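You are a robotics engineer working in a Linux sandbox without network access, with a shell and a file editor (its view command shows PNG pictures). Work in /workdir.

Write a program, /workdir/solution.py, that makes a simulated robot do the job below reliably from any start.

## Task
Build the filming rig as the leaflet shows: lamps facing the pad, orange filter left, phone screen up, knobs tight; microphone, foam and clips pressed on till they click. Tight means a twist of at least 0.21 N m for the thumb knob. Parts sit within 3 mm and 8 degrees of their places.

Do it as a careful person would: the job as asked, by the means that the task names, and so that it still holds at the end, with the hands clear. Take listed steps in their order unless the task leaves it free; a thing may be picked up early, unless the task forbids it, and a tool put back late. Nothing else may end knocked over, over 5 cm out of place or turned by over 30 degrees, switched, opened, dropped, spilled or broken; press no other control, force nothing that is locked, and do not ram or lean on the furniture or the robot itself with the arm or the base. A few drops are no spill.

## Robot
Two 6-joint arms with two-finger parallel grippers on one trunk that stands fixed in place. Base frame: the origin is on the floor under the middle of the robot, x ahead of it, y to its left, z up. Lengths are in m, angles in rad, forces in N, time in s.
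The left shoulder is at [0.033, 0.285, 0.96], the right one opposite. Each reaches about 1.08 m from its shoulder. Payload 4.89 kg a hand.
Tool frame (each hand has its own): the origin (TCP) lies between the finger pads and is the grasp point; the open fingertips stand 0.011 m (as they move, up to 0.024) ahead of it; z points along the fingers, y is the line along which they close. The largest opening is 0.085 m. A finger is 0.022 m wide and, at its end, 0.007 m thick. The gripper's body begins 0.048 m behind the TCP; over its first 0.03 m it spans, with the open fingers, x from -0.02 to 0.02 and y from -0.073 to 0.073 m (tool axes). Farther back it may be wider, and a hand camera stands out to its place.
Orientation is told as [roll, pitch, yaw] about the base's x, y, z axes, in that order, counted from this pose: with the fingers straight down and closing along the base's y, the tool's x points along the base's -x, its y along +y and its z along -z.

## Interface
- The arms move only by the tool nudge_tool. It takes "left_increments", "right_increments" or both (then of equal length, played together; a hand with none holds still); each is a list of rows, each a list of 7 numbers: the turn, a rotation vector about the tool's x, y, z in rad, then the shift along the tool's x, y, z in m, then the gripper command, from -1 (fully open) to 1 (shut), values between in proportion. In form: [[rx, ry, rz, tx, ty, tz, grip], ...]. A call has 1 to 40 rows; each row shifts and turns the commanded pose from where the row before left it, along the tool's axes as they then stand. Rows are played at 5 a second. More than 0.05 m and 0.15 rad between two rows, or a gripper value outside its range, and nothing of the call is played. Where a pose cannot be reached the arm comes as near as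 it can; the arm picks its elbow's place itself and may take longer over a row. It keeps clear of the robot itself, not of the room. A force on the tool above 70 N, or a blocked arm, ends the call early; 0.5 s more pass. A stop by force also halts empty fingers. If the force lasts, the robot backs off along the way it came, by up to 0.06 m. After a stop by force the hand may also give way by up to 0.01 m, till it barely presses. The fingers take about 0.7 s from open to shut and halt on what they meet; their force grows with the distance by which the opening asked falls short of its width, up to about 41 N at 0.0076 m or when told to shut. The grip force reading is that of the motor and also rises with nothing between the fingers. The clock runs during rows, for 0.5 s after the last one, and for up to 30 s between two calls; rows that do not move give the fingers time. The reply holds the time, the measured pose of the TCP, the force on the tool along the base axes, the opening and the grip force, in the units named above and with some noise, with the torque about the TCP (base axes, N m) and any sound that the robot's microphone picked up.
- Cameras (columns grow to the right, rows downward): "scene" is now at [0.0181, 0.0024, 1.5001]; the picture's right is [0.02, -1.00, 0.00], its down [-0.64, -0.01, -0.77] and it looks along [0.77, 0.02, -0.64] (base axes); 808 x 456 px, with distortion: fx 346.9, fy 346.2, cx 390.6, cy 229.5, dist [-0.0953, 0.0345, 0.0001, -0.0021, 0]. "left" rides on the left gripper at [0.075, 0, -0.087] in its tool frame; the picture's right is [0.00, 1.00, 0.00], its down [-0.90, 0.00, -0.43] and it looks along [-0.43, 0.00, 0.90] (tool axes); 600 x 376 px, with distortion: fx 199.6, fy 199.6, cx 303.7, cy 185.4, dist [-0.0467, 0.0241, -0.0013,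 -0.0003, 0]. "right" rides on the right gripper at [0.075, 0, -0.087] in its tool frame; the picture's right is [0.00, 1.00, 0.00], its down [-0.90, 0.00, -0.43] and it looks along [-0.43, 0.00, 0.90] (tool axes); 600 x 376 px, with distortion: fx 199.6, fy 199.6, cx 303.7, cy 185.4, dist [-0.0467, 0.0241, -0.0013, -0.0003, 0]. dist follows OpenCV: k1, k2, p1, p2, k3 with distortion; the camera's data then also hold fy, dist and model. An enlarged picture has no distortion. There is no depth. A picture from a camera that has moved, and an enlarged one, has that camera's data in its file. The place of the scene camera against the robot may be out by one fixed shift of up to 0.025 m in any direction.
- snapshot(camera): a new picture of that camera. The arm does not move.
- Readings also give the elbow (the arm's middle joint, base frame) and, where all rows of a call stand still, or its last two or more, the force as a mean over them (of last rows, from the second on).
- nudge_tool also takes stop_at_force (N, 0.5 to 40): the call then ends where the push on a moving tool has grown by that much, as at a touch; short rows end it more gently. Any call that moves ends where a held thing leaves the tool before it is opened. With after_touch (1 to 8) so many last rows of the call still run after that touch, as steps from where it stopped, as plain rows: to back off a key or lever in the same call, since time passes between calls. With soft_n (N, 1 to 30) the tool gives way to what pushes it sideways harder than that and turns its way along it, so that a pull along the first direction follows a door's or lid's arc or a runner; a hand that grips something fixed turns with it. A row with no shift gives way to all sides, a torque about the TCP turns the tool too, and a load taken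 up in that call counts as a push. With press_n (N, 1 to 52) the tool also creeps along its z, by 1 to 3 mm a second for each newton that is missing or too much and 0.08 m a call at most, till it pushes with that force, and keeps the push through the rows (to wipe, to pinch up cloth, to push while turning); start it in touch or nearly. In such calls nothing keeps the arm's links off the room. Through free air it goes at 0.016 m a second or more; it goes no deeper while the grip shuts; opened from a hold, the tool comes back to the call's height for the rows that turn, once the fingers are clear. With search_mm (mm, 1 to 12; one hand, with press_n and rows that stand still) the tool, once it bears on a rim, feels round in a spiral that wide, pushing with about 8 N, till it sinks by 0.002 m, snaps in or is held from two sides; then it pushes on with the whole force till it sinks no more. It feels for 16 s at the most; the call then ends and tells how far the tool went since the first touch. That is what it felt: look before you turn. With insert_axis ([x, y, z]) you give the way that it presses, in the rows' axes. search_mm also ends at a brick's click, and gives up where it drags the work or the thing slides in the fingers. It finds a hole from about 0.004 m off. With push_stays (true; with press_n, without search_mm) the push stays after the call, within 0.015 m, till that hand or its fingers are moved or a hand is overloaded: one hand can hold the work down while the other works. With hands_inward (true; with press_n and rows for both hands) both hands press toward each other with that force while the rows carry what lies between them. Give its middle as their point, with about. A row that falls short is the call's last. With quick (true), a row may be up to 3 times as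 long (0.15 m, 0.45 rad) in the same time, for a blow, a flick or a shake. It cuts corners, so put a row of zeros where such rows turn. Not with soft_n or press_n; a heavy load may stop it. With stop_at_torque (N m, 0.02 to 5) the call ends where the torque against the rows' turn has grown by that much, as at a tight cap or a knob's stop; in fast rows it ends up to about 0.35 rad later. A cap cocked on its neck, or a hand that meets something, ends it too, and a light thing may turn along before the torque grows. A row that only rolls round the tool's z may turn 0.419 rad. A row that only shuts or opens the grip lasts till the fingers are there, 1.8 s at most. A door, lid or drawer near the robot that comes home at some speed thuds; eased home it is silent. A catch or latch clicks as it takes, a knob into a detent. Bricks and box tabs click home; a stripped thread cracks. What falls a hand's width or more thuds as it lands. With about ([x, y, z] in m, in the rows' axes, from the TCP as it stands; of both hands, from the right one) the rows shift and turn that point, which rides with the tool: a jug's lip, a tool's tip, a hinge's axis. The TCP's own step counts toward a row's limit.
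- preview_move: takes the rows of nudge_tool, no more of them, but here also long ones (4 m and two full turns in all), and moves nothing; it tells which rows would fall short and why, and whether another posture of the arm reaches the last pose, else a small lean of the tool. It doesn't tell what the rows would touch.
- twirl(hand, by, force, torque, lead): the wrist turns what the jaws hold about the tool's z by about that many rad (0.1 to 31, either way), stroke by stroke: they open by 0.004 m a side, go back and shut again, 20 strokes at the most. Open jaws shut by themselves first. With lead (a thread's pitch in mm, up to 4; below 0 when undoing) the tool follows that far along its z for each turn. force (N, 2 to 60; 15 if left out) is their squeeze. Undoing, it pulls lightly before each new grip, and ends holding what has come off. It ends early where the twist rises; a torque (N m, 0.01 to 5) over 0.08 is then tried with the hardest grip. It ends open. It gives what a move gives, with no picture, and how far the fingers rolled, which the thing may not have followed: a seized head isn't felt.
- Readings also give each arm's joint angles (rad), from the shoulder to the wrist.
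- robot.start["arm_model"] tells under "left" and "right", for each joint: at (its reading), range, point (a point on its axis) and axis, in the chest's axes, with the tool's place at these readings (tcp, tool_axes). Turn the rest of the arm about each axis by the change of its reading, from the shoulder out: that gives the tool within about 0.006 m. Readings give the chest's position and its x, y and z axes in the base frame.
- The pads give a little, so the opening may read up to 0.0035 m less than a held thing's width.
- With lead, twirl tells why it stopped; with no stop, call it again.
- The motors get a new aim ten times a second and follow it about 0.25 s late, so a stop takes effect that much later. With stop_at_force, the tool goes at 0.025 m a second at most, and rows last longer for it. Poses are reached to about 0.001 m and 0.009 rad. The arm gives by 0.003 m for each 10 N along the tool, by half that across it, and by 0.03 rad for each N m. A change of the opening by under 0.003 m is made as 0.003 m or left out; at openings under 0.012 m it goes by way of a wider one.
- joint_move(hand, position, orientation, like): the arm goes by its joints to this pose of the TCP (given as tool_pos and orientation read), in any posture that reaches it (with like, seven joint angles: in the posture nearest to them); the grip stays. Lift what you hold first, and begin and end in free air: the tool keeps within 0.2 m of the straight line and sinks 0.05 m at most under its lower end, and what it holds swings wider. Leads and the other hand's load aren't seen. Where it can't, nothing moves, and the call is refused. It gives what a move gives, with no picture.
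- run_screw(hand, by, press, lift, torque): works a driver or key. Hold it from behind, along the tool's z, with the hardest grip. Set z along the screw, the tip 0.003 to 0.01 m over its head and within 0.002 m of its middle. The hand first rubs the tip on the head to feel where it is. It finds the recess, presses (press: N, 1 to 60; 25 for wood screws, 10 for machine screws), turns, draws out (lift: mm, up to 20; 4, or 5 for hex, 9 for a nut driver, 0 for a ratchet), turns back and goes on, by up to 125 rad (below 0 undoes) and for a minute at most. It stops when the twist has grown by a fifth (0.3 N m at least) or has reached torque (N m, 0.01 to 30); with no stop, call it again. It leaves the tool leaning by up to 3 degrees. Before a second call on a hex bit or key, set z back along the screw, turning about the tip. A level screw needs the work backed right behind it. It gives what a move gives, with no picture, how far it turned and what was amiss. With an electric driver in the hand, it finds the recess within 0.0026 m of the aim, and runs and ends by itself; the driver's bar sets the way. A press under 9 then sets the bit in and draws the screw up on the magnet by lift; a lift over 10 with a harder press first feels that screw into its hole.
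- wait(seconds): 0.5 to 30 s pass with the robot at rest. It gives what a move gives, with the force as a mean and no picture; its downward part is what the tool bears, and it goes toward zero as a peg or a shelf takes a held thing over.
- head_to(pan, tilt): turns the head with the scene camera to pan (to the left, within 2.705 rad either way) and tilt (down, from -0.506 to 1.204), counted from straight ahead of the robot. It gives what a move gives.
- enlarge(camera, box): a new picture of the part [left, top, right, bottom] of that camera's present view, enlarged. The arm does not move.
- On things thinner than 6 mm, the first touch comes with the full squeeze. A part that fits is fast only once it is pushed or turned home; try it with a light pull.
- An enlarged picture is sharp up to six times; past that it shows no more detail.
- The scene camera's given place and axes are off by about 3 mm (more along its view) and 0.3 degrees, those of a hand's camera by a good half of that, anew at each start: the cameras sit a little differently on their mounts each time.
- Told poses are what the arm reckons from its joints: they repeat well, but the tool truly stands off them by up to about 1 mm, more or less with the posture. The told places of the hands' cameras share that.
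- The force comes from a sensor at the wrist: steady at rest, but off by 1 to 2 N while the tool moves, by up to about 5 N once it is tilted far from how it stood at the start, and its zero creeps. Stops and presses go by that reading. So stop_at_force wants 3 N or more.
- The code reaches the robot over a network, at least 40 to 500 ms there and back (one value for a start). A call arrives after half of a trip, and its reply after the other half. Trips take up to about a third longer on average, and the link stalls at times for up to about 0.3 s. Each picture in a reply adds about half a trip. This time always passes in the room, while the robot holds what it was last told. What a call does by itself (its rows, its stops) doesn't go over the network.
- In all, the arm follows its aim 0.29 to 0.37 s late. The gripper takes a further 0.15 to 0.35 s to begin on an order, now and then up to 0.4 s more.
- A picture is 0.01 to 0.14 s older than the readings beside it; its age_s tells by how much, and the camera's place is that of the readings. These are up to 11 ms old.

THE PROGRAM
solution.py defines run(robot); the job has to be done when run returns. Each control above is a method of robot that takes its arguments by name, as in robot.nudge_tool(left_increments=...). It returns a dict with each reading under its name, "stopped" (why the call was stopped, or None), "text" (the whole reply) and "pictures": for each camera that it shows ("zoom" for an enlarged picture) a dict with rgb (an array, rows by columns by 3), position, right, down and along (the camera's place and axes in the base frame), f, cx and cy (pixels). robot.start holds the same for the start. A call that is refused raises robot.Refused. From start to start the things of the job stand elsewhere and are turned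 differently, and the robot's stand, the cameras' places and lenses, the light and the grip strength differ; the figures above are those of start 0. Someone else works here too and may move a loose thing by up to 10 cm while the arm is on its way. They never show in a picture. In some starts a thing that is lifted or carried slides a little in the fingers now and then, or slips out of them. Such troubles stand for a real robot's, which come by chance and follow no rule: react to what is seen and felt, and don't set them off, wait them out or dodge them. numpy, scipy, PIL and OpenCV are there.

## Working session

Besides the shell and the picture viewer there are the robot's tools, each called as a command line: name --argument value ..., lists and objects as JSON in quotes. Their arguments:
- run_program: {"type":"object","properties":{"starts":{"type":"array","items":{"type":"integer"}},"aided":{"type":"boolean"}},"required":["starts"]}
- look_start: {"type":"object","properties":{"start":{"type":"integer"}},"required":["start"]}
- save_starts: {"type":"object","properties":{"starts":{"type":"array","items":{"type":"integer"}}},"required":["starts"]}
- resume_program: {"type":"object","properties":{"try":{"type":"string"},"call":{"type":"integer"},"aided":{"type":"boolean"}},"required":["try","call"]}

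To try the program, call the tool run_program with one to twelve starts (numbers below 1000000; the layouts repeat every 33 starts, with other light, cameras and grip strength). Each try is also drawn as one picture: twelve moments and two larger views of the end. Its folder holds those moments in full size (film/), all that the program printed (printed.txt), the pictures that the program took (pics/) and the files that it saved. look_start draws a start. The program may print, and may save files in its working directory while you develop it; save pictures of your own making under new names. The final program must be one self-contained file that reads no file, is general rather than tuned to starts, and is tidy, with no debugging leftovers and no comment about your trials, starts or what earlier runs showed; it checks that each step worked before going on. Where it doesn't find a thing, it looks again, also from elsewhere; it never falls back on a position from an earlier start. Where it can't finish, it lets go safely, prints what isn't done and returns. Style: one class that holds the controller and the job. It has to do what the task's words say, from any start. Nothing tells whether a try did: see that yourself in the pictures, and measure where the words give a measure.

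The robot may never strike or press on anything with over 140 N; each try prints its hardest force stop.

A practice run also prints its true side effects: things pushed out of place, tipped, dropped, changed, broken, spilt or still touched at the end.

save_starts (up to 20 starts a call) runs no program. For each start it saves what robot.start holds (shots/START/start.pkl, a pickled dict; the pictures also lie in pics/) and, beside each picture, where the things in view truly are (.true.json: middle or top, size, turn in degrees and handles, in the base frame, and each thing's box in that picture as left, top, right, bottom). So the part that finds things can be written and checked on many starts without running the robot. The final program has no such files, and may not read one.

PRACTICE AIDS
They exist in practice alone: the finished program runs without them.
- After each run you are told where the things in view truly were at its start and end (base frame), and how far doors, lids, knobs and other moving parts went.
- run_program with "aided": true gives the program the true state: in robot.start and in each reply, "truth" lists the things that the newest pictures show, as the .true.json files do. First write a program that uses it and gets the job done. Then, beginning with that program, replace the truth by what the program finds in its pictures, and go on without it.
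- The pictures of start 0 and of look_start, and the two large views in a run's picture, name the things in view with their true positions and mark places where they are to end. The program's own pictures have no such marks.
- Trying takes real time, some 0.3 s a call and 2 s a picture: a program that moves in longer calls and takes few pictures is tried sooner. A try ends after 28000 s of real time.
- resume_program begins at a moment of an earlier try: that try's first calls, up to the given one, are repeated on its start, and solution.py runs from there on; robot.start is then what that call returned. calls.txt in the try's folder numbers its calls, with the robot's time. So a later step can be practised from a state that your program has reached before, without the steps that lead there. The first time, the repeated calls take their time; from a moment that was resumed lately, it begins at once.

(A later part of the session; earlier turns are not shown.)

```bash
cd /workdir; cat src/o_act.py | head -420
```

```text
    # ------------------------------------------------------------ taking and giving

    def widest_gap(self, hand, thing, tool, width, margins):
        """The widest opening that the surroundings allow for this grip."""
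        gaps = np.minimum(width + 2 * MM * np.array(margins), FULL_OPEN)
        rooms = np.array([self.jaw_room(hand, thing, thing.pose, tool[None], gap)[0] for gap in gaps])
        return gaps[np.argmax(rooms >= min(rooms.max(), 2.5 * MM))]

    def pick(self, thing, move):
        """Takes the part by the planned grip and lifts it. A grip that fails is less liked from then on."""
        hand, shape, soft = move.hand, thing.shape, thing.kind.name == "foam"
        tool = thing.pose @ move.grip
        thing.misses.append((hand.name, tool))
        gap = self.widest_gap(hand, thing, tool, move.width, (10, 7, 5, 3.5))
        self.clear_way(hand)
        self.set_gap(hand, gap)
        self.travel(hand, tool @ pose(-APPROACH * Z))
        view = self.shoot(hand, place(thing.pose, shape.middle), shape.radius + 0.005)
        T, support = refine(shape, thing.pose, [view], [0.002, 0.002, 0.0005, 0.01, 0.01, 0.02], self.others(thing))
        log("pick", thing.kind.name, hand.name, "gap %.1f" % (1000 * hand.gap), "support %.2f" % support, moved(thing.pose, T, shape)); show("pick", [view], [(shape, T)])  #D
        if support < 0.6 * thing.support:
            thing.hint = place(thing.pose, shape.middle)
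            raise Trouble("it is not where it was")
        thing.pose, tool = T, T @ move.grip
        hand.retreat = [tool @ pose(-APPROACH * Z)]
        self.settle(hand, hand.retreat[0], -tool[:3, 2], within=0.45 * MM)
        if not self.creep(hand, tool, 7, 0.004):
            raise Trouble("the fingers met something on their way", look=False)
        for squeeze in (move.width + MM, move.width - 0.005, move.width - 0.005) if soft else [0]:
            self.set_gap(hand, squeeze)
        if not soft and not max(move.width - 0.007, 0.002) < self.opening(hand) < move.width + 0.002:
            self.set_gap(hand, gap)
            raise Trouble("the fingers did not close on it", look=False)
        hand.retreat = [shifted(hand.aim, way) for way in self.way_out(thing)]
        hand.load, hand.hold, hand.width, hand.views = thing, inv(move.grip), move.width, []
        if not self.play(hand, path([hand.aim] + hand.retreat, 0.005), stop_at_force=20):
            self.play(hand, line(hand.aim, tool, 0.003))
            self.release(hand)
            raise Trouble("it is stuck", look=False)
        hand.retreat, thing.misses, thing.pressed = [], thing.misses[:-1], False
        self.measure_hold(hand)

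    def note_hold(self, hand, view):
        """Keeps a picture of the held part, in the tool's frame."""
        hand.views.append(Record(**{**vars(view), "pose": hand.mount, "blockers": self.blockers(hand, np.eye(4), False)}))

    def measure_hold(self, hand):
        """Finds how the part sits in the hand, which is in free air. Tells whether it has stayed as it was.

        It may have slid and turned between the pads. If not, the earlier pictures with their other backgrounds count too.
        """
        self.check_grip(hand)
        shape, soft, gap = hand.load.shape, hand.load.kind.name == "foam", self.opening(hand)
        if soft:
            across = hand.hold[1, :3]
            shape = make_shape([(shape.corners + np.outer(shape.corners @ across, across) * (gap / hand.width - 1), "red")])
        self.note_hold(hand, self.shoot(hand, place(hand.aim @ hand.hold, shape.middle), shape.radius + 0.012, past_load=False))
        newest, pads = hand.views[-1:], (tip_reach(gap) - 0.006) * Z

        def fitted(T, views, sigma):
            return refine(shape, T, views, sigma, pivot=place(inv(T), pads))

        steady = fitted(hand.hold, hand.views[-5:], [0.0012, 0.0005, 0.0012, 0.012, 0.02, 0.012])[0]
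        T, support = steady, fitted(steady, newest, [1e-4] * 3 + [1e-3] * 3)[1]
        seen = [support]  #D
        for spread, enough in (([0.004, 0, 0.004, 0.03, 0.1, 0], 0.9), ([0.012, 0.001, 0.012, 0.15, 0.5, 0.15], 0.6)):
            if support < enough:
                fits = [fitted(guess, newest, [0.0015, 0.0005, 0.0015, 0.03, 0.04, 0.02])
                        for guess in (T, shifted(T, spread[2] * Z), *wander(shape, hand.hold, newest, pose(pads), spread))]
                T, support = max([(T, support + min(0.1, 0.4 * (1 - support)))] + fits, key=lambda fit: fit[1])
                seen += [fit[1] for fit in fits]  #D
        log("hold", np.array([support] + seen), moved(hand.hold, T, shape), "open %.1f" % (1000 * gap), len(hand.views), "" if T is steady else "SLID"); show("hold", newest, [(shape, T)])  #D
        if soft and support < 0.7:
            self.set_gap(hand, 0)
            self.check_grip(hand)
        stayed = T is steady and np.abs(place(T, shape.corners) - place(hand.hold, shape.corners)).max() < 3 * MM
        hand.hold, hand.views = T, hand.views if stayed else newest
        return stayed

    def check_grip(self, hand):
        """If the fingers have met, notes that the part is gone and has to be looked for around here."""
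        if self.opening(hand) < 1.5 * MM:
            hand.load.pose, hand.load.hint, hand.load = None, place(hand.aim @ hand.hold, hand.load.shape.middle), None
            raise Trouble("it slipped out of the fingers")

    def release(self, hand):
        """Lets go of the part where it is and draws the hand back."""
        thing, hand.load = hand.load, None
        thing.pose, hand.retreat = self.measured(hand) @ hand.hold, [hand.aim @ pose(-APPROACH * Z)]
        self.set_gap(hand, self.widest_gap(hand, thing, hand.aim, max(self.opening(hand) + MM, hand.width), (7, 5, 3.5, 2)))
        self.draw_back(hand)

    def draw_back(self, hand):
        """Takes the hand back into free air the way it came."""
        stops, hand.retreat = hand.retreat, []
        if stops:
            self.play(hand, path([hand.aim] + stops, 0.004 if hand.load else 0.012))
            self.reckon(hand)

    def suits(self, hand, targets, ways):
        """Which of these poses of the held part the hand can reach, with room for itself, when shifted by each of the ways."""
        good = np.ones(len(targets), bool)
        for way in ways:
            tools = shifted(targets, way) @ inv(hand.hold)
            good &= (reach_room(hand.name, tools) > 0) & (tools[:, 2, 2] < -0.2)
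            good[good] = self.clearance(hand, tools[good], hand_balls(hand.width), far=5 * MM) > 0
        return good

    def put_down(self, hand, target=None):
        """Sets the held part down in that pose or, if the hand can't, in the best other one."""
        thing = hand.load
        if target is None or not self.suits(hand, target[None], [0.5 * MM * Z, 0.015 * Z])[0]:
            options = self.parking(thing, thing.kind.stands) + [(T, cost + 3) for T, cost in self.parking(thing, thing.kind.ups)]
            targets = np.concatenate([T @ like_turns(thing.kind.turns) for T, _ in options])
            costs = np.repeat([cost for _, cost in options], thing.kind.turns) + (targets @ inv(hand.hold))[:, 2, 2]
            order = np.argsort(costs)
            batches = (batch[self.suits(hand, batch, [0.5 * MM * Z, 0.015 * Z])] for batch in np.array_split(targets[order], len(order) // 100 + 1))
            target = next((batch[0] for batch in batches if len(batch)), None)
        if target is None:
            T = hand.aim @ hand.hold
            target = resting(thing.shape, T[None, :3, :3], place(options[0][0], thing.shape.middle), MAT)[0]
        self.travel(hand, shifted(target, 0.015 * Z) @ inv(hand.hold))
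        self.measure_hold(hand)
        tool = target @ inv(hand.hold)
        self.travel(hand, shifted(tool, 0.012 * Z))
        self.creep(hand, shifted(tool, -3 * MM * Z), 4, MM)
        log("PUT", offset(self, hand, target))  #D
        if thing.kind.name in FLAT and abs(target[2, 2]) < 0.95:
            self.let_down(hand)
        else:
            self.release(hand)

    def let_down(self, hand):
        """Lets go of a flat part that leans on an edge. Where it can turn between the pads, the hand first guides it down."""
        thing, T = hand.load, self.measured(hand) @ hand.hold
        fall = rotvec(turn_onto(T[:3, 2] * np.sign(T[2, 2]), Z))
        if abs(unit(fall) @ hand.aim[:3, 1]) > 0.9:
            pads = np.array([(x * MM, 0, tip_reach(hand.width) - 4 * MM) for x in (-8, 0, 8)])
            pad = pads[np.abs(place(inv(hand.hold), pads) - thing.shape.middle)[:, 2].argmin()]
            rise = rotvec(turn_onto(hand.aim[:3, 2], -Z))
            poses = np.array([pose(place(tipped(thing.shape, T, k * fall) @ inv(hand.hold), pad), rot(k * rise) @ hand.aim[:3, :3])
                              for k in np.linspace(0, 0.85, 30)]) @ pose(-pad)
            free = (reach_room(hand.name, poses) > 0) & (self.clearance(hand, poses, hand_balls(hand.width + 0.01)) > 2 * MM)
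            hand.load = None
            self.play(hand, poses[np.minimum.accumulate(free)], stop_at_force=15)
            log("LET DOWN", np.minimum.accumulate(free).sum(), self.reading(hand, "ft_force"), 1000 * self.opening(hand))  #D
            hand.load = thing
        self.release(hand)
        thing.pose = tipped(thing.shape, T, fall)

    # ------------------------------------------------------------ fitting

    def relocate(self, thing, T):
        """Notes a new pose of a part, which what is built on it shares."""
        for other in self.things:
            if other.host is thing:
                self.relocate(other, T @ inv(thing.pose) @ other.pose)
        thing.pose = T

    def peek(self, hand, tool, host, point, radius):
        """Measures the host around that point from two places near that pose of the tool, past what the hand holds."""
        offsets = np.array(list(product(*[np.arange(-3, 4) * 0.018] * 2, (0.012, 0.03, 0.055))))
        poses = shifted(np.tile(tool, (len(offsets), 1, 1)), offsets)
        poses = poses[reach_room(hand.name, poses) > 0.002]
        poses = poses[self.clearance(hand, poses, self.outline(hand)) > 7 * MM]
        others, sigma = self.others(host), np.array([0.002, 0.002, 0.001, 0.006, 0.006, 0.01])
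        if len(poses) > 1:
            insights = np.array([insight(host.shape, host.pose, self.imagine(hand, T, point, radius), others, point) for T in poses])
            spreads = np.linalg.inv(insights[:, None] + insights + np.diag(sigma ** -2.0))[..., [0, 1, 2], [0, 1, 2]] @ [1, 1, 0.3]
            away = np.linalg.norm(poses[:, :3, 3] - tool[:3, 3], axis=1)
            costs = np.log(spreads) + 3 * (away[:, None] + away) + 9 * np.eye(len(poses))
            views = []
            for T in poses[list(np.unravel_index(costs.argmin(), costs.shape))]:
                self.travel(hand, T)
                views.append(self.shoot(hand, point, radius))
                if hand.load:
                    self.note_hold(hand, views[-1])
            log("  peek spread %.2f" % (1000 * np.sqrt(spreads.flat[costs.argmin()])))  #D
        else:
            views = self.look_around(hand, point, radius + 0.02, 0.22, 2, 0.3)
        T, support = refine(host.shape, host.pose, views, sigma, others, pivot=place(inv(host.pose), point))
        log("host", host.kind.name, len(views), "support %.2f" % support, "d", 1000 * (place(T @ inv(host.pose), point) - point), "r", np.degrees(rotvec(T[:3, :3] @ host.pose[:3, :3].T)), "lean", np.degrees(T[:2, 2])); show("host", views, [(host.shape, T)], others)  #D
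        if support < 0.45:
            raise Trouble("the rig is not where it was")
        self.relocate(host, T)

    def seat(self, spot):
        """Where the part of that place is to end, and the way from there to where it is free."""
        host = spot.host.part.pose
        T = host @ spot.at
        if spot.posts:
            left, right = (place(post.part.pose, 0.1505 * Z) for post in spot.posts)
            T = pose((left + right) / 2, turn_onto(T[:3, 0], (right - left) * [1, 1, 0]) @ T[:3, :3])
        return T, host[:3, :3] @ spot.way

    def goal(self, spot):
        """Where the part of that place is let go, and the way from there to where it is free."""
        seat, way = self.seat(spot)
        return shifted(seat, spot.drop), way - spot.drop

    def best_like(self, hand, spot, like):
        """Of the part's like turns in its seat, the one nearest to the given one that suits the way it is held."""
        (seat, way), likes = self.seat(spot), like_turns(hand.load.kind.turns)
        likes = likes[self.suits(hand, seat @ likes, [unit(way) * 1.5 * MM + spot.drop, way, way + HOVER * Z])]
        if not len(likes):
            self.put_down(hand)
            raise Trouble("it has to be gripped anew", look=False)
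        return likes[np.abs(likes - like).sum((1, 2)).argmin()]

    def find_seat(self, hand, spot, like, hold):
        """Measures what a part is to sit on, with the tool turned as it is when it brings the part in that hold."""
        (seat, way), shape = self.seat(spot), self.kinds[spot.kind].shape
        T = shifted(seat @ like, way + HOVER * Z)
        radius = 0.05 if spot.posts else max(0.05, shape.high[:2].max() + 0.02)
        marks = [(post.part, place(post.part.pose, 0.16 * Z)) for post in spot.posts]
        for mark, point in marks or [(spot.host.part, seat[:3, 3] + way[2] * Z)]:
            self.peek(hand, shifted(T, (point - place(T, shape.middle)) * [1, 1, 0]) @ inv(hold), mark, point, radius)

    def line_up(self, hand, spot, like, aside, peeking):
        """Measures the held part, and the seat if peeking, and brings the part exactly before its seat, or that far aside.

        Gives the pose that it is to reach.
        """
        for _ in range(3):
            like = self.best_like(hand, spot, like)
            if peeking:
                self.find_seat(hand, spot, like, hand.hold)
            seat, way = self.seat(spot)
            target = shifted(seat @ like, spot.host.part.pose[:3, :3] @ aside)
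            self.travel(hand, shifted(target, way + HOVER * Z) @ inv(hand.hold))
            if self.measure_hold(hand):
                break
        target = target @ inv(like) @ self.best_like(hand, spot, like)
        goal = shifted(target, way + HOVER * Z) @ inv(hand.hold)
        if np.abs(goal - hand.aim).max() > 0.03:
            self.travel(hand, goal)
        self.settle(hand, goal, Z, hand.hold[:3, 3])
        return target

    def slide_in(self, hand, spot, target):
        """Moves the held part into its seat, and feels around for it if it is stopped at the mouth. Tells whether it got in."""
        way, tool, lamp = self.seat(spot)[1], target @ inv(hand.hold), spot.kind == "lamp"
        slack = spot.slack if lamp else max(spot.slack, 0.3 * way[2])

        def short():
            return ((self.measured(hand) @ hand.hold)[:3, 3] - target[:3, 3]) @ unit(way)

        hand.retreat, hand.views = [shifted(tool, way), shifted(tool, way + HOVER * Z)], []
        if lamp:
            touched = not self.creep(hand, shifted(hand.aim, -(HOVER + 4 * MM) * Z), 4, MM) and self.reply["stopped"]
            log("DOWN", bool(touched), offset(self, hand, target))  #D
            if not touched or self.measured(hand)[2, 3] > tool[2, 3] + 3 * MM:
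                del hand.retreat[0]
                return False
            tool[2, 3] = hand.retreat[0][2, 3] = hand.aim[2, 3] - 0.4 * MM
            self.play(hand, hand.retreat[:1], 3)
        self.creep(hand, shifted(tool, -0.008 * unit(way)), 8 if lamp else 6, 1.3 * MM)
        log("IN", "short %.1f" % (1000 * short()), offset(self, hand, target))  #D
        if short() > slack:
            self.play(hand, [], 1, press_n=10, search_mm=3, insert_axis=(-unit(way) @ hand.aim[:3, :3]).tolist())
            log("IN searched", "short %.1f" % (1000 * short()), offset(self, hand, target))  #D
            if spot.host.kind == "lamp":
                spot.host.fast = spot.host.part.pressed = False
        hand.retreat[0] = shifted(hand.aim, way - (short() - MM) * unit(way))
        return -0.012 < short() < slack

    def insert(self, hand, spot, like):
        """Guides the held part into its seat. Where that fails, it measures anew, and then tries a little to each side."""
        for attempt, aside in enumerate(1.3 * MM * np.array([0 * Z, 0 * Z, X, -X, Y, -Y])):
            if self.slide_in(hand, spot, self.line_up(hand, spot, like, aside, attempt or spot.kind not in LOFTY)):
                return
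            self.draw_back(hand)
        self.put_down(hand)
        raise Trouble("it does not go in", look=False)

    def push(self, hand, force, out=Z):
        """Presses against that direction with that force, and eases off again."""
        self.creep(hand, shifted(hand.aim, -force * 0.7 * MM * out), force, MM)
        log("PUSHED", force, self.reading(hand, "ft_force"))  #D
        self.play(hand, line(hand.aim, self.measured(hand), 0.003))

    def press_home(self, thing, spot, force):
        """Presses a part that stands in its seat further in, with the shut fingers of the hand that can do it more upright."""
        out, balls = unit(self.seat(spot)[1]), hand_balls(0)
        point = place(thing.pose, thing.shape.high * Z) if out[2] > 0.5 else place(thing.pose, 0.022 * Z) + 0.031 * out
        hands = sorted(self.hands.values(), key=lambda hand: np.linalg.norm(hand.aim[:3, 3] - point))
        for tilt, hand in product(np.radians([0, 15, -15, 30, -30, 45, -45]), hands):
            tools = np.array([pose(point, rot(yaw * Z) @ rot(tilt * Y) @ DOWN) @ pose(-tip_reach(0) * Z - 0.008 * np.sign(tilt) * X)
                              for yaw in np.radians(np.arange(0, 360, 15))])
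            tools = tools[reach_room(hand.name, shifted(tools, 0.015 * out)) > 0.002]
            tools = tools[np.minimum(self.clearance(hand, tools, balls, self.obstacles(thing)),
                                     self.clearance(hand, shifted(tools, 0.004 * out), balls)) > 2 * MM]
            if len(tools):
                break
        else:
            raise Trouble("the fingers can't get at it")
        tool = tools[np.abs(tools - hand.aim).sum((1, 2)).argmin()]
        self.clear_way(hand)
        self.set_gap(hand, 0)
        self.travel(hand, shifted(tool, 0.015 * out))
        hand.retreat = [hand.aim, shifted(hand.aim, 0.015 * Z)]
        self.creep(hand, shifted(tool, -0.015 * out), 5, 1.3 * MM)
        self.push(hand, force, out)
        log("PRESSED", spot.name, 1000 * (self.measured(hand) - tool)[:3, 3] @ out)  #D
        self.draw_back(hand)
        self.relocate(thing, shifted(thing.pose, -(self.misfit(spot, thing, thing.pose)[0] @ out) * out))

    def stroke(self, hand, knob):
        """The longest turn that the hand can give the knob with little tilt, as tool poses around its rim's middle."""
        rim, best = pose(place(knob.pose, KNOB_RIM)), []
        for tilt in np.radians([0, 10, -10, 20, -20, 30, -30, 40, -40, 50, -50]):
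            grip = pose(turn=rot(tilt * Y) @ DOWN) @ pose((6 * MM - tip_reach(0.032)) * Z)
            poses = np.array([pose(turn=rot(-yaw * Z)) @ grip for yaw in np.arange(0, 4 * np.pi, STROKE_STEP)])
            free = np.min([reach_room(hand.name, rim @ poses @ pose(-back * Z)) for back in (0, APPROACH)], 0) > 0.004
            free &= self.clearance(hand, rim @ poses, hand_balls(KNOB_GAP), self.obstacles(knob)) > MM
            ends = np.flatnonzero(np.r_[True, ~free, True])
            longest = np.diff(ends).argmax()
            arc = poses[ends[longest]:ends[longest + 1] - 1]
            if len(arc) > len(best) and len(best) < 14:
                best = arc[max(0, len(arc) // 2 - 15):][:31]
        return best

    def twist(self, hand, knob):
        """The torque on the tool about the knob's axis."""
        lever = self.measured(hand)[:3, 3] - knob.pose[:3, 3]
        return (self.reading(hand, "ft_torque") + np.cross(lever, self.reading(hand, "ft_force")))[2]

    def drift(self, hand, knob, poses):
        """How the twist that the wrist reads changes along a stroke with open jaws, as a tilted tool swings round."""
        marks, readings = np.arange(0, len(poses), 2 + len(poses) // 16), [self.twist(hand, knob)]
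        for last, mark in zip(marks, marks[1:]):
            self.play(hand, poses[last + 1:mark + 1])
            readings.append(self.twist(hand, knob))
        self.play(hand, poses[:marks[-1]][::-1])
        curve = np.polyval(np.polyfit(marks, readings, 2), np.arange(len(poses)))
        log("  drift", np.array(readings), curve[marks])  #D
        return curve - curve[0]

    def tighten(self, knob):
        """Runs a knob that sits on its stud down stroke by stroke, and turns it on in small steps till it is tight."""
        hand, arc = max(((hand, self.stroke(hand, knob)) for hand in self.hands.values()),
                        key=lambda pair: len(pair[1]) and min(len(pair[1]), 14) - 5 * pair[1][0][2, 2] + 0.01 * len(pair[1]))
        if len(arc) < 5:
            raise Trouble("the hand has no room to turn it")
        log("stroke", hand.name, len(arc), np.degrees(angle(arc[0][:3, 2], -Z)))  #D
        self.clear_way(hand)
        self.set_gap(hand, KNOB_GAP)
        self.travel(hand, pose(place(knob.pose, KNOB_RIM)) @ arc[0] @ pose(-APPROACH * Z))
        turned, seen, snug, drift = 0.0, -np.inf, False, None
        while turned < 3 * THREAD:
            if turned > seen + 6:
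                view, seen = self.shoot(hand, place(knob.pose, knob.shape.middle), 0.025), turned
                T, support = refine(knob.shape, knob.pose, [view], [0.001, 0.001, 0.002, 0.005, 0.005, 1e-4], self.others(knob))
                log("knob", "turned %.1f support %.2f" % (turned, support), moved(knob.pose, T, knob.shape), 1000 * T[:3, 3]); show("knob", [view], [(knob.shape, T)])  #D
                if support < 0.5:
                    raise Trouble("it is not on its stud")
                knob.pose = T
            poses, done = pose(place(knob.pose, KNOB_RIM)) @ arc, 0
            hand.retreat = [poses[0] @ pose(-APPROACH * Z)]
            self.settle(hand, poses[0], -poses[0][:3, 2], within=0.6 * MM)
            drift = self.drift(hand, knob, poses) if drift is None else drift
            idle = self.twist(hand, knob) + drift
            self.set_gap(hand, 0)
            if not snug:
                pieces = np.array_split(poses[1:], min(1 + int(np.ptp(drift) / 0.06), len(arc) // 3))
                snug = not all(self.play(hand, piece, stop_at_torque=0.12) for piece in pieces)
                done = np.abs(poses - hand.aim).max((1, 2)).argmin()
            twists = [0.0]
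            while snug and done < len(arc) - 1 and min(twists[-2:]) < TIGHT and twists[-1] < 1.3 * TIGHT and len(twists) < 40:
                step = np.clip(TIGHT - twists[-1], 0.02, 0.08)
                axis = pose(knob.pose[:3, 3])
                self.play(hand, [axis @ pose(turn=rot(-step * Z)) @ inv(axis) @ hand.aim], 3)
                done += step / STROKE_STEP
                twists.append(self.twist(hand, knob) - idle[int(done)])
                snug = len(twists) < 6 or max(twists) > 0.09
            log("  stroke", "done %.1f" % done, snug, np.array(twists), "open %.1f" % (1000 * self.opening(hand)))  #D
            hand.retreat, borne = [hand.aim @ pose(-APPROACH * Z)], self.twist(hand, knob)
            self.set_gap(hand, KNOB_GAP)
            log("  borne", borne - self.twist(hand, knob), "turned", turned + done * STROKE_STEP)  #D
            if twists[-1] >= TIGHT and borne - self.twist(hand, knob) > 0.85 * TIGHT:
                return self.draw_back(hand)
            turned += done * STROKE_STEP
            knob.pose = shifted(knob.pose, -done * STROKE_STEP * LEAD * Z * (not snug))
            self.play(hand, poses[int(done):0:-1], 0)
        raise Trouble("it does not get tight")

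    def misfit(self, spot, thing, T):
        """How far a part at that pose is shifted and turned from its seat."""
        seat, middle = self.seat(spot)[0], thing.shape.middle * Z
        turn = np.linalg.norm(rotvec((inv(seat @ like_turns(thing.kind.turns)) @ T)[:, :3, :3]), axis=1).min()
        shift = place(T, middle) - place(seat, middle)
        shift[2] -= np.clip(shift[2], -THREAD * LEAD, 0) * (spot.kind == "knob")
        return shift, angle(T[:3, 2], seat[:3, 2]) if thing.kind.turns == ROUND else turn

    def in_seat(self, thing, spot, views, within):
        """Whether the views show the part that near to its seat; None if it is hidden. A lamp may have slid along its shoe."""
        T, support = refine(thing.shape, thing.pose, views, [0.4 * within] * 2 + [0.002] + [0.02] * 3, self.others(thing))
        (shift, turn), out = self.misfit(spot, thing, T), unit(self.seat(spot)[1])
        log("RESULT", spot.name, len(views), "%.2f" % support, 1000 * shift, "%.1f deg" % np.degrees(turn)); show("result", views, [(thing.shape, T)], self.others(thing))  #D
        if support < 0.45:
            return None if sum(len(visible_edges(thing.shape, T, view, self.others(thing))) for view in views) < 40 else False
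        self.relocate(thing, T)
        shift -= np.clip(shift @ out, 0, 0.01) * out * (spot.kind == "lamp")
        return np.linalg.norm(shift) < within and turn < 40 * within

    def slid_out(self, spot):
        """Whether the part of that place is a lamp that has left the end of its shoe."""
        out = self.misfit(spot, spot.part, spot.part.pose)[0] @ unit(self.seat(spot)[1])
        return spot.kind == "lamp" and out > (4 * MM if spot.part.pressed else 1.8 * MM)

    def confirm(self, thing, spot, views, within):
        """Whether the part sits in its place, as far as can be seen; if the views leave a doubt, it is looked at closely."""
        if self.in_seat(thing, spot, views, within):
            return True
        host, point, radius = spot.host.part, place(thing.pose, thing.shape.middle), thing.shape.radius
        views = self.look_around(self.nearest_hand(point), point, radius + 0.03, max(0.19, 2 * radius), 3, thing=thing)
        T, support = refine(host.shape, host.pose, views, [0.002, 0.002, 0.001, 0.006, 0.006, 0.01], self.others(host))
        if support > 0.45:
            self.relocate(host, T)
```

```bash
cd /workdir; sed -n 420,580p src/o_act.py; cat src/n_plan.py
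```

```text
            self.relocate(host, T)
        return self.in_seat(thing, spot, views, within) in (True, None)

    def fit(self, hand, spot, like):
        """Puts the held part into its place."""
        thing, clicks = hand.load, self.clicks
        self.insert(hand, spot, like)
        if spot.kind in CLICKING and self.clicks == clicks:
            self.set_gap(hand, 0)
            self.push(hand, 24)
        self.release(hand)
        thing.pose = shifted(thing.pose, -0.6 * spot.drop)
        self.secure(hand, thing, spot, clicks)

    def secure(self, hand, thing, spot, clicks):
        """Presses a part that stands in its seat till there is one more click, if it is to click, and checks how it sits."""
        if spot.kind in CLICKING and not thing.pressed:
            for force in (28, 34, 40):
                if self.clicks == clicks:
                    self.press_home(thing, spot, force)
            if self.clicks == clicks:
                raise Trouble("it gives no click", look=False)
            thing.pose[:3, 3], thing.pressed = self.seat(spot)[0][:3, 3], True
        point = place(thing.pose, thing.shape.middle)
        in_sight = angle(point - (hand.aim @ hand.mount)[:3, 3], hand.aim[:3, 2]) < 0.7
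        if not self.confirm(thing, spot, [self.shoot(hand, point, thing.shape.radius + 0.02)] if in_sight else [], (4 if thing.pressed else 2.6) * MM):
            raise Trouble("it does not sit in its place", look=False)
        thing.host, spot.part = spot.host.part, thing
        spot.fast = spot.kind != "knob" and not self.slid_out(spot)

    def fasten(self, spot):
        """Tightens a knob that is on its stud, or pushes a lamp back to the end of its shoe."""
        if spot.kind == "knob":
            self.tighten(spot.part)
        else:
            self.press_home(spot.part, spot, 7)
        spot.fast = spot.part.pressed = True

    # ------------------------------------------------------------ the job

    def holder(self, thing):
        return next((hand for hand in self.hands.values() if hand.load is thing), None)

    def choose(self, spots):
        """The next of these places to fill, with the part for it; mishaps step through the other choices."""
        things = [thing for thing in self.loose() if thing.kind.name in [spot.kind for spot in spots]]
        costs = {}
        for (i, thing), (j, spot) in product(enumerate(things), enumerate(spots)):
            if thing.kind.name == spot.kind and thing.pose is not None:
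                seat, way = self.goal(spot)
                there = self.holder(thing).aim if self.holder(thing) else thing.pose
                distance = np.linalg.norm(seat[:3, 3] - there[:3, 3])
                costs[i, j] = distance + (-9 if self.holder(thing) or distance < 0.01 else min(self.plan(thing, [(seat, 0)], way)[0], 3))
        if not costs:
            raise Trouble("its part can't be found")
        order = sorted(costs, key=lambda pair: 1.01 * costs[pair] + costs.get((1 - pair[0], 1 - pair[1]), 0) * (costs[pair] > 0))
        i, j = order[self.mishaps // 2 % len(order) * (costs[order[0]] > 0)]
        return things[i], spots[j]

    def set_aside(self, thing):
        """Moves a loose part that is in the way to free ground."""
        self.inspect(thing)
        up = max(all_ups(thing.kind), key=lambda way: thing.pose[2, :3] @ way)
        options = [option for option in self.parking(thing, [up]) if np.linalg.norm((option[0] - thing.pose)[:3, 3]) > 0.06]
        move = self.plan(thing, options, LIFT * Z)[1]
        if move is None:
            raise Trouble("another part is in the way")
        self.pick(thing, move)
        self.put_down(move.hand, move.target)

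    def neighbours(self, thing, T, within):
        """The other loose parts that come that near to a part at that pose, the nearest first."""
        points = place(T, np.vstack([thing.shape.edge, thing.shape.skin]))
        gaps = [(gap_to(other.shape, other.pose, points, 0.0).min(), other) for other in self.loose()
                if other is not thing and other.pose is not None and not self.holder(other)]
        return [other for gap, other in sorted(gaps, key=lambda pair: pair[0]) if gap < within]

    def bring(self, thing, spot):
        """Takes a part to its place, by way of regrips where it needs them."""
        for hand in self.hands.values():
            if hand.load is thing:
                self.measure_hold(hand)
                return self.fit(hand, spot, np.eye(4))
            if hand.load:
                self.put_down(hand)
        for _ in range(6):
            self.inspect(thing)
            (seat, way), (shift, turn) = self.goal(spot), self.misfit(spot, thing, thing.pose)
            if np.linalg.norm(shift) < (5.6 if spot.kind in CLICKING else 2.6) * MM and turn < 0.1 and self.mishaps % 3 < 2:
                return self.secure(self.nearest_hand(seat[:3, 3]), thing, spot, self.clicks)
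            crowd = self.neighbours(thing, seat, 4 * MM)
            cost, move = self.plan(thing, [(seat, 0)], way)
            if cost > 2 and not crowd:
                cost, move = self.plan(thing, [(seat, 0)], way, self.parking(thing, thing.kind.stands))
            if move is None and spot.kind in FLAT and thing.pose[2, 2] < 0.8:
                move = self.plan_turning(thing, seat, way)
            if move is None or crowd:
                crowd += self.neighbours(thing, thing.pose, 0.04) + self.neighbours(thing, seat, 0.04)
                if not crowd:
                    raise Trouble("no grip serves", look=False)
                self.set_aside(crowd[0])
                continue
            log("PLAN", spot.name, "%.2f" % cost, move.hand.name, move.last, "tilt", np.degrees([angle((T @ move.grip)[:3, 2], -Z) for T in (thing.pose, move.target)]), "w", 1000 * move.width)  #D
            if move.last and spot.kind in LOFTY:
                self.find_seat(move.hand, spot, inv(seat) @ move.target, inv(move.grip))
            self.pick(thing, move)
            if move.last:
                return self.fit(move.hand, spot, inv(seat) @ move.target)
            self.put_down(move.hand, move.target)
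        raise Trouble("it can't be stood up")

    def next_step(self):
        """The first step of the leaflet that is not done; empty if all are."""
        return next((step for step in self.steps if not all(spot.fast for spot in step)), [])

    def advance(self):
        """Takes the job one part further. Tells whether the rig is built and checked."""
        for hand in self.hands.values():
            self.draw_back(hand)
        if self.stale:
            self.take_stock()
        step = self.next_step()
        slack = [spot for spot in step if spot.part and not spot.fast]
        if not step:
            self.check_rig()
            self.stale = bool(self.loose())
            return not self.next_step()
        if slack:
            self.fasten(slack[0])
        else:
            self.bring(*self.choose([spot for spot in step if spot.part is None]))
        return False

    def build(self):
        """Works through the leaflet as far as it gets, takes the hands away and tells what is left undone."""
        built, reason = False, "the parts do not stay in their places"
        for _ in range(60):
            if checkpoint(self, (self.next_step() or [Record(kind="end")])[0].kind): raise SystemExit  #D
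            try:
                built, self.mishaps = self.advance(), 0
            except (Trouble, self.robot.Refused) as trouble:
                log("TROUBLE", trouble)  #D
                self.mishaps, reason = self.mishaps + 1, str(trouble)
                self.stale |= getattr(trouble, "look", True) or self.mishaps % 3 == 0
            if built or self.mishaps == 9:
                break
        for hand in self.hands.values():
            try:
                self.draw_back(hand)
                if hand.load:
                    self.put_down(hand)
                self.follow(hand, PARKED[hand.name])
            except (Trouble, self.robot.Refused) as trouble:
                print(f"The {hand.name} hand stays where it is, as {trouble}.")
        undone = [spot.name for step in self.steps for spot in step if not spot.fast] or ["the last check"]
        print("The rig is built." if built else f"Not done, as {reason}: {', '.join(undone)}.")


def run(robot):
    RigBuilder(robot).build()

    # ------------------------------------------------------------ planning

    def jaw_room(self, hand, thing, T, tools, gap):
        """How near the hand, that far open, comes to anything on its way to these grips on a part at that pose."""
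        poses = np.concatenate([tools @ pose(-back * Z) for back in (0, 0.012, 0.025, APPROACH)])
        obstacles = self.obstacles(thing) + [Record(shape=thing.shape, pose=T)]
        return self.clearance(hand, poses, hand_balls(min(gap, FULL_OPEN)), obstacles, 5 * MM).reshape(4, -1).min(0)

    def crowding(self, hand, thing, state, tools, width):
        """What the nearness of other things adds to the cost of these grips."""
        poses = np.concatenate([shifted(tools, way) for way in state.ways])
        shut = self.clearance(hand, poses, hand_balls(width), self.obstacles(thing), 5 * MM).reshape(len(state.ways), -1).min(0)
        narrow, wide = (self.jaw_room(hand, thing, state.pose, tools, width + 2 * margin) for margin in (state.margin, 7 * MM))
        above = self.clearance(hand, shifted(tools, 0.2 * Z), hand_balls(width), [], passing=True)
        reached = (reach_room(hand.name, tools @ pose(-APPROACH * Z)) > 0.002) & (above > 0.02)
        costs = 0.25 * np.clip(1 - shut / (4 * MM), 0, 1) + 0.25 * np.clip(1 - np.minimum(wide, shut + MM) / (2 * MM), 0, 1)
        return np.where(reached & (np.minimum(shut, narrow) > 0.9 * MM), costs, np.inf)

    def parking(self, thing, ups):
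        """Poses with one of these sides up in which the part could be set down on free ground, each with what it costs."""
        grid = np.array(list(product(np.arange(self.front + 0.05, self.middle[0] + 0.14, 0.01),
                                     self.middle[1] + np.arange(-0.52, 0.53, 0.01), [TABLE])))
        size, level = min(thing.shape.radius, 0.06), np.ones(len(grid), bool)
        for tray in self.fixtures[:2]:
            inside = (tray.shape.high - np.abs(place(inv(tray.pose), grid)))[:, :2].min(1)
            grid[inside > 0, 2], level = MAT, level & (np.abs(inside) > 0.8 * size + 0.005)
        points = np.vstack([place(other.pose, np.vstack([other.shape.edge, other.shape.skin])) for other in self.obstacles(thing)])
        crowd = cKDTree(points[points[:, 2] > MAT + 0.5 * MM, :2])
        room = crowd.query(grid[:, :2])[0] - size
        level &= (np.abs(place(inv(self.base.pose), grid)) > self.base.shape.high + size + 0.01)[:, :2].any(1)
        costs = (10 * np.clip(0.055 - room, 0, 1) + 0.5 * np.linalg.norm(grid - thing.pose[:3, 3], axis=1)
                 + 0.7 * (grid[:, 0] - self.front))
        costs[~level | (room < 0.012)] = np.inf
        turns, found = ways_to_lie(ups, thing.kind.turns, 30), []
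        while len(turns) and costs.min() < np.inf and len(found) < 7 * len(turns):
            spot = grid[costs.argmin()]
            found += [(T, costs.min()) for T in resting(thing.shape, turns, spot, spot[2])
                      for outline in [place(T, thing.shape.edge)[:, :2]] if crowd.query(outline)[0].min() > 6 * MM
                      and outline[:, 0].min() > self.front + 0.015 and outline[:, 1].max() < self.wall - 0.04]
            costs[np.linalg.norm((grid - spot) * [0.7, 1, 0], axis=1) < 0.1] = np.inf
        return found

    def way_out(self, thing):
        """The shifts that take a loose part into free air: up, or first out of a seat that it is partly in."""
        for spot in self.next_step():
            seat, way = self.seat(spot)
            left = seat[:3, 3] + way - thing.pose[:3, 3]
            if spot.kind == thing.kind.name and np.linalg.norm(left - way / 2) < np.linalg.norm(way) / 2 + 3 * MM:
                return [unit(way) * (left @ unit(way)), unit(way) * (left @ unit(way)) + LIFT * Z]
        return [LIFT * Z]

    def plan(self, thing, goals, way, parking=(), leaning=False):
        """The cheapest chain of moves that takes the part to one of the goals, which it enters against that way.

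        Goals and parking are poses with what they cost. Gives the chain's cost and its first move, or None if there is none.
        """
        kind, hands = thing.kind, list(self.hands.values())
        lifted = [0 * Z, LIFT * Z]
        states = [Record(pose=thing.pose, ways=[0 * Z] + self.way_out(thing), margin=3.5 * MM, extra=0.0)]
        states += [Record(pose=T, ways=[0 * Z, way / 2, way, way + HOVER * Z], margin=2 * MM, extra=cost) for T, cost in goals]
        states += [Record(pose=T, ways=lifted, margin=3.5 * MM, extra=REGRIP + cost) for T, cost in parking]
        costs = np.array([[ease(hand.name, kind, state.pose, state.ways[::len(state.ways) - 1]) for state in states] for hand in hands], np.float32)
        for k, state in enumerate(states):
            costs[:, k] += headroom(kind, state.pose) + (upper_end(kind, state.pose) if leaning and 0 < k <= len(goals) else 0)
        for name, tool in thing.misses:
            unlike = np.sum(((thing.pose @ kind.grips)[..., :3, :3] - tool[:3, :3]) ** 2, (-1, -2))
            costs[list(self.hands).index(name), 0] += 0.1 + 0.5 * np.exp(-4 * unlike)
        best, checked = costs.min(2), np.zeros(costs.shape, bool)
        for _ in range(400):
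            cost, moves = cheapest(best, np.array([state.extra for state in states]) + 1e-3, len(goals))
            open_ends = [(h, a, b) for h, g, *ends in moves for a, b in (ends, ends[::-1]) if not checked[h, a, costs[h, a, :, g].argmin(), g]]
            if not open_ends:
                break
            for h, a, b in open_ends:
                promise = np.where(checked[h, a], np.inf, costs[h, a] + best[h, b])
                likes, grips = np.unravel_index(np.argsort(promise, None)[:min(80, np.isfinite(promise).sum())], promise.shape)
                for width in np.unique(kind.widths[grips]):
                    like, grip = likes[kind.widths[grips] == width], grips[kind.widths[grips] == width]
                    costs[h, a, like, grip] += self.crowding(hands[h], thing, states[a], states[a].pose @ kind.grips[like, grip], width)
                checked[h, a, likes, grips], best[h, a] = True, costs[h, a].min(0)
        if open_ends or not moves:
            return np.inf, None
        h, grip, _, end = moves[0]
        take, leave = (kind.grips[costs[h, k, :, grip].argmin(), grip] for k in (0, end))
        return cost, Record(hand=hands[h], grip=take, width=kind.widths[grip], target=states[end].pose @ leave @ inv(take),
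                            last=end <= len(goals) and not leaning)

    def plan_turning(self, thing, seat, way):
        """The first move that brings a flat part right side up, handy for its seat: it is leant on an edge and let down."""
        start, goals = thing.pose, []
        for T, cost in self.parking(thing, [Z]):
            thing.pose = T
            cost += min(self.plan(thing, [(seat, 0)], way)[0], 8)
            goals += [(tipped(thing.shape, T, lean * T[:3, :3] @ axis), cost + lean)
                      for axis, lean in product((X, -X, Y, -Y), (0.6, 1.0, 1.2))]
        thing.pose = start
        return self.plan(thing, goals, LIFT * Z, self.parking(thing, [-Z]), leaning=True)[1]
```

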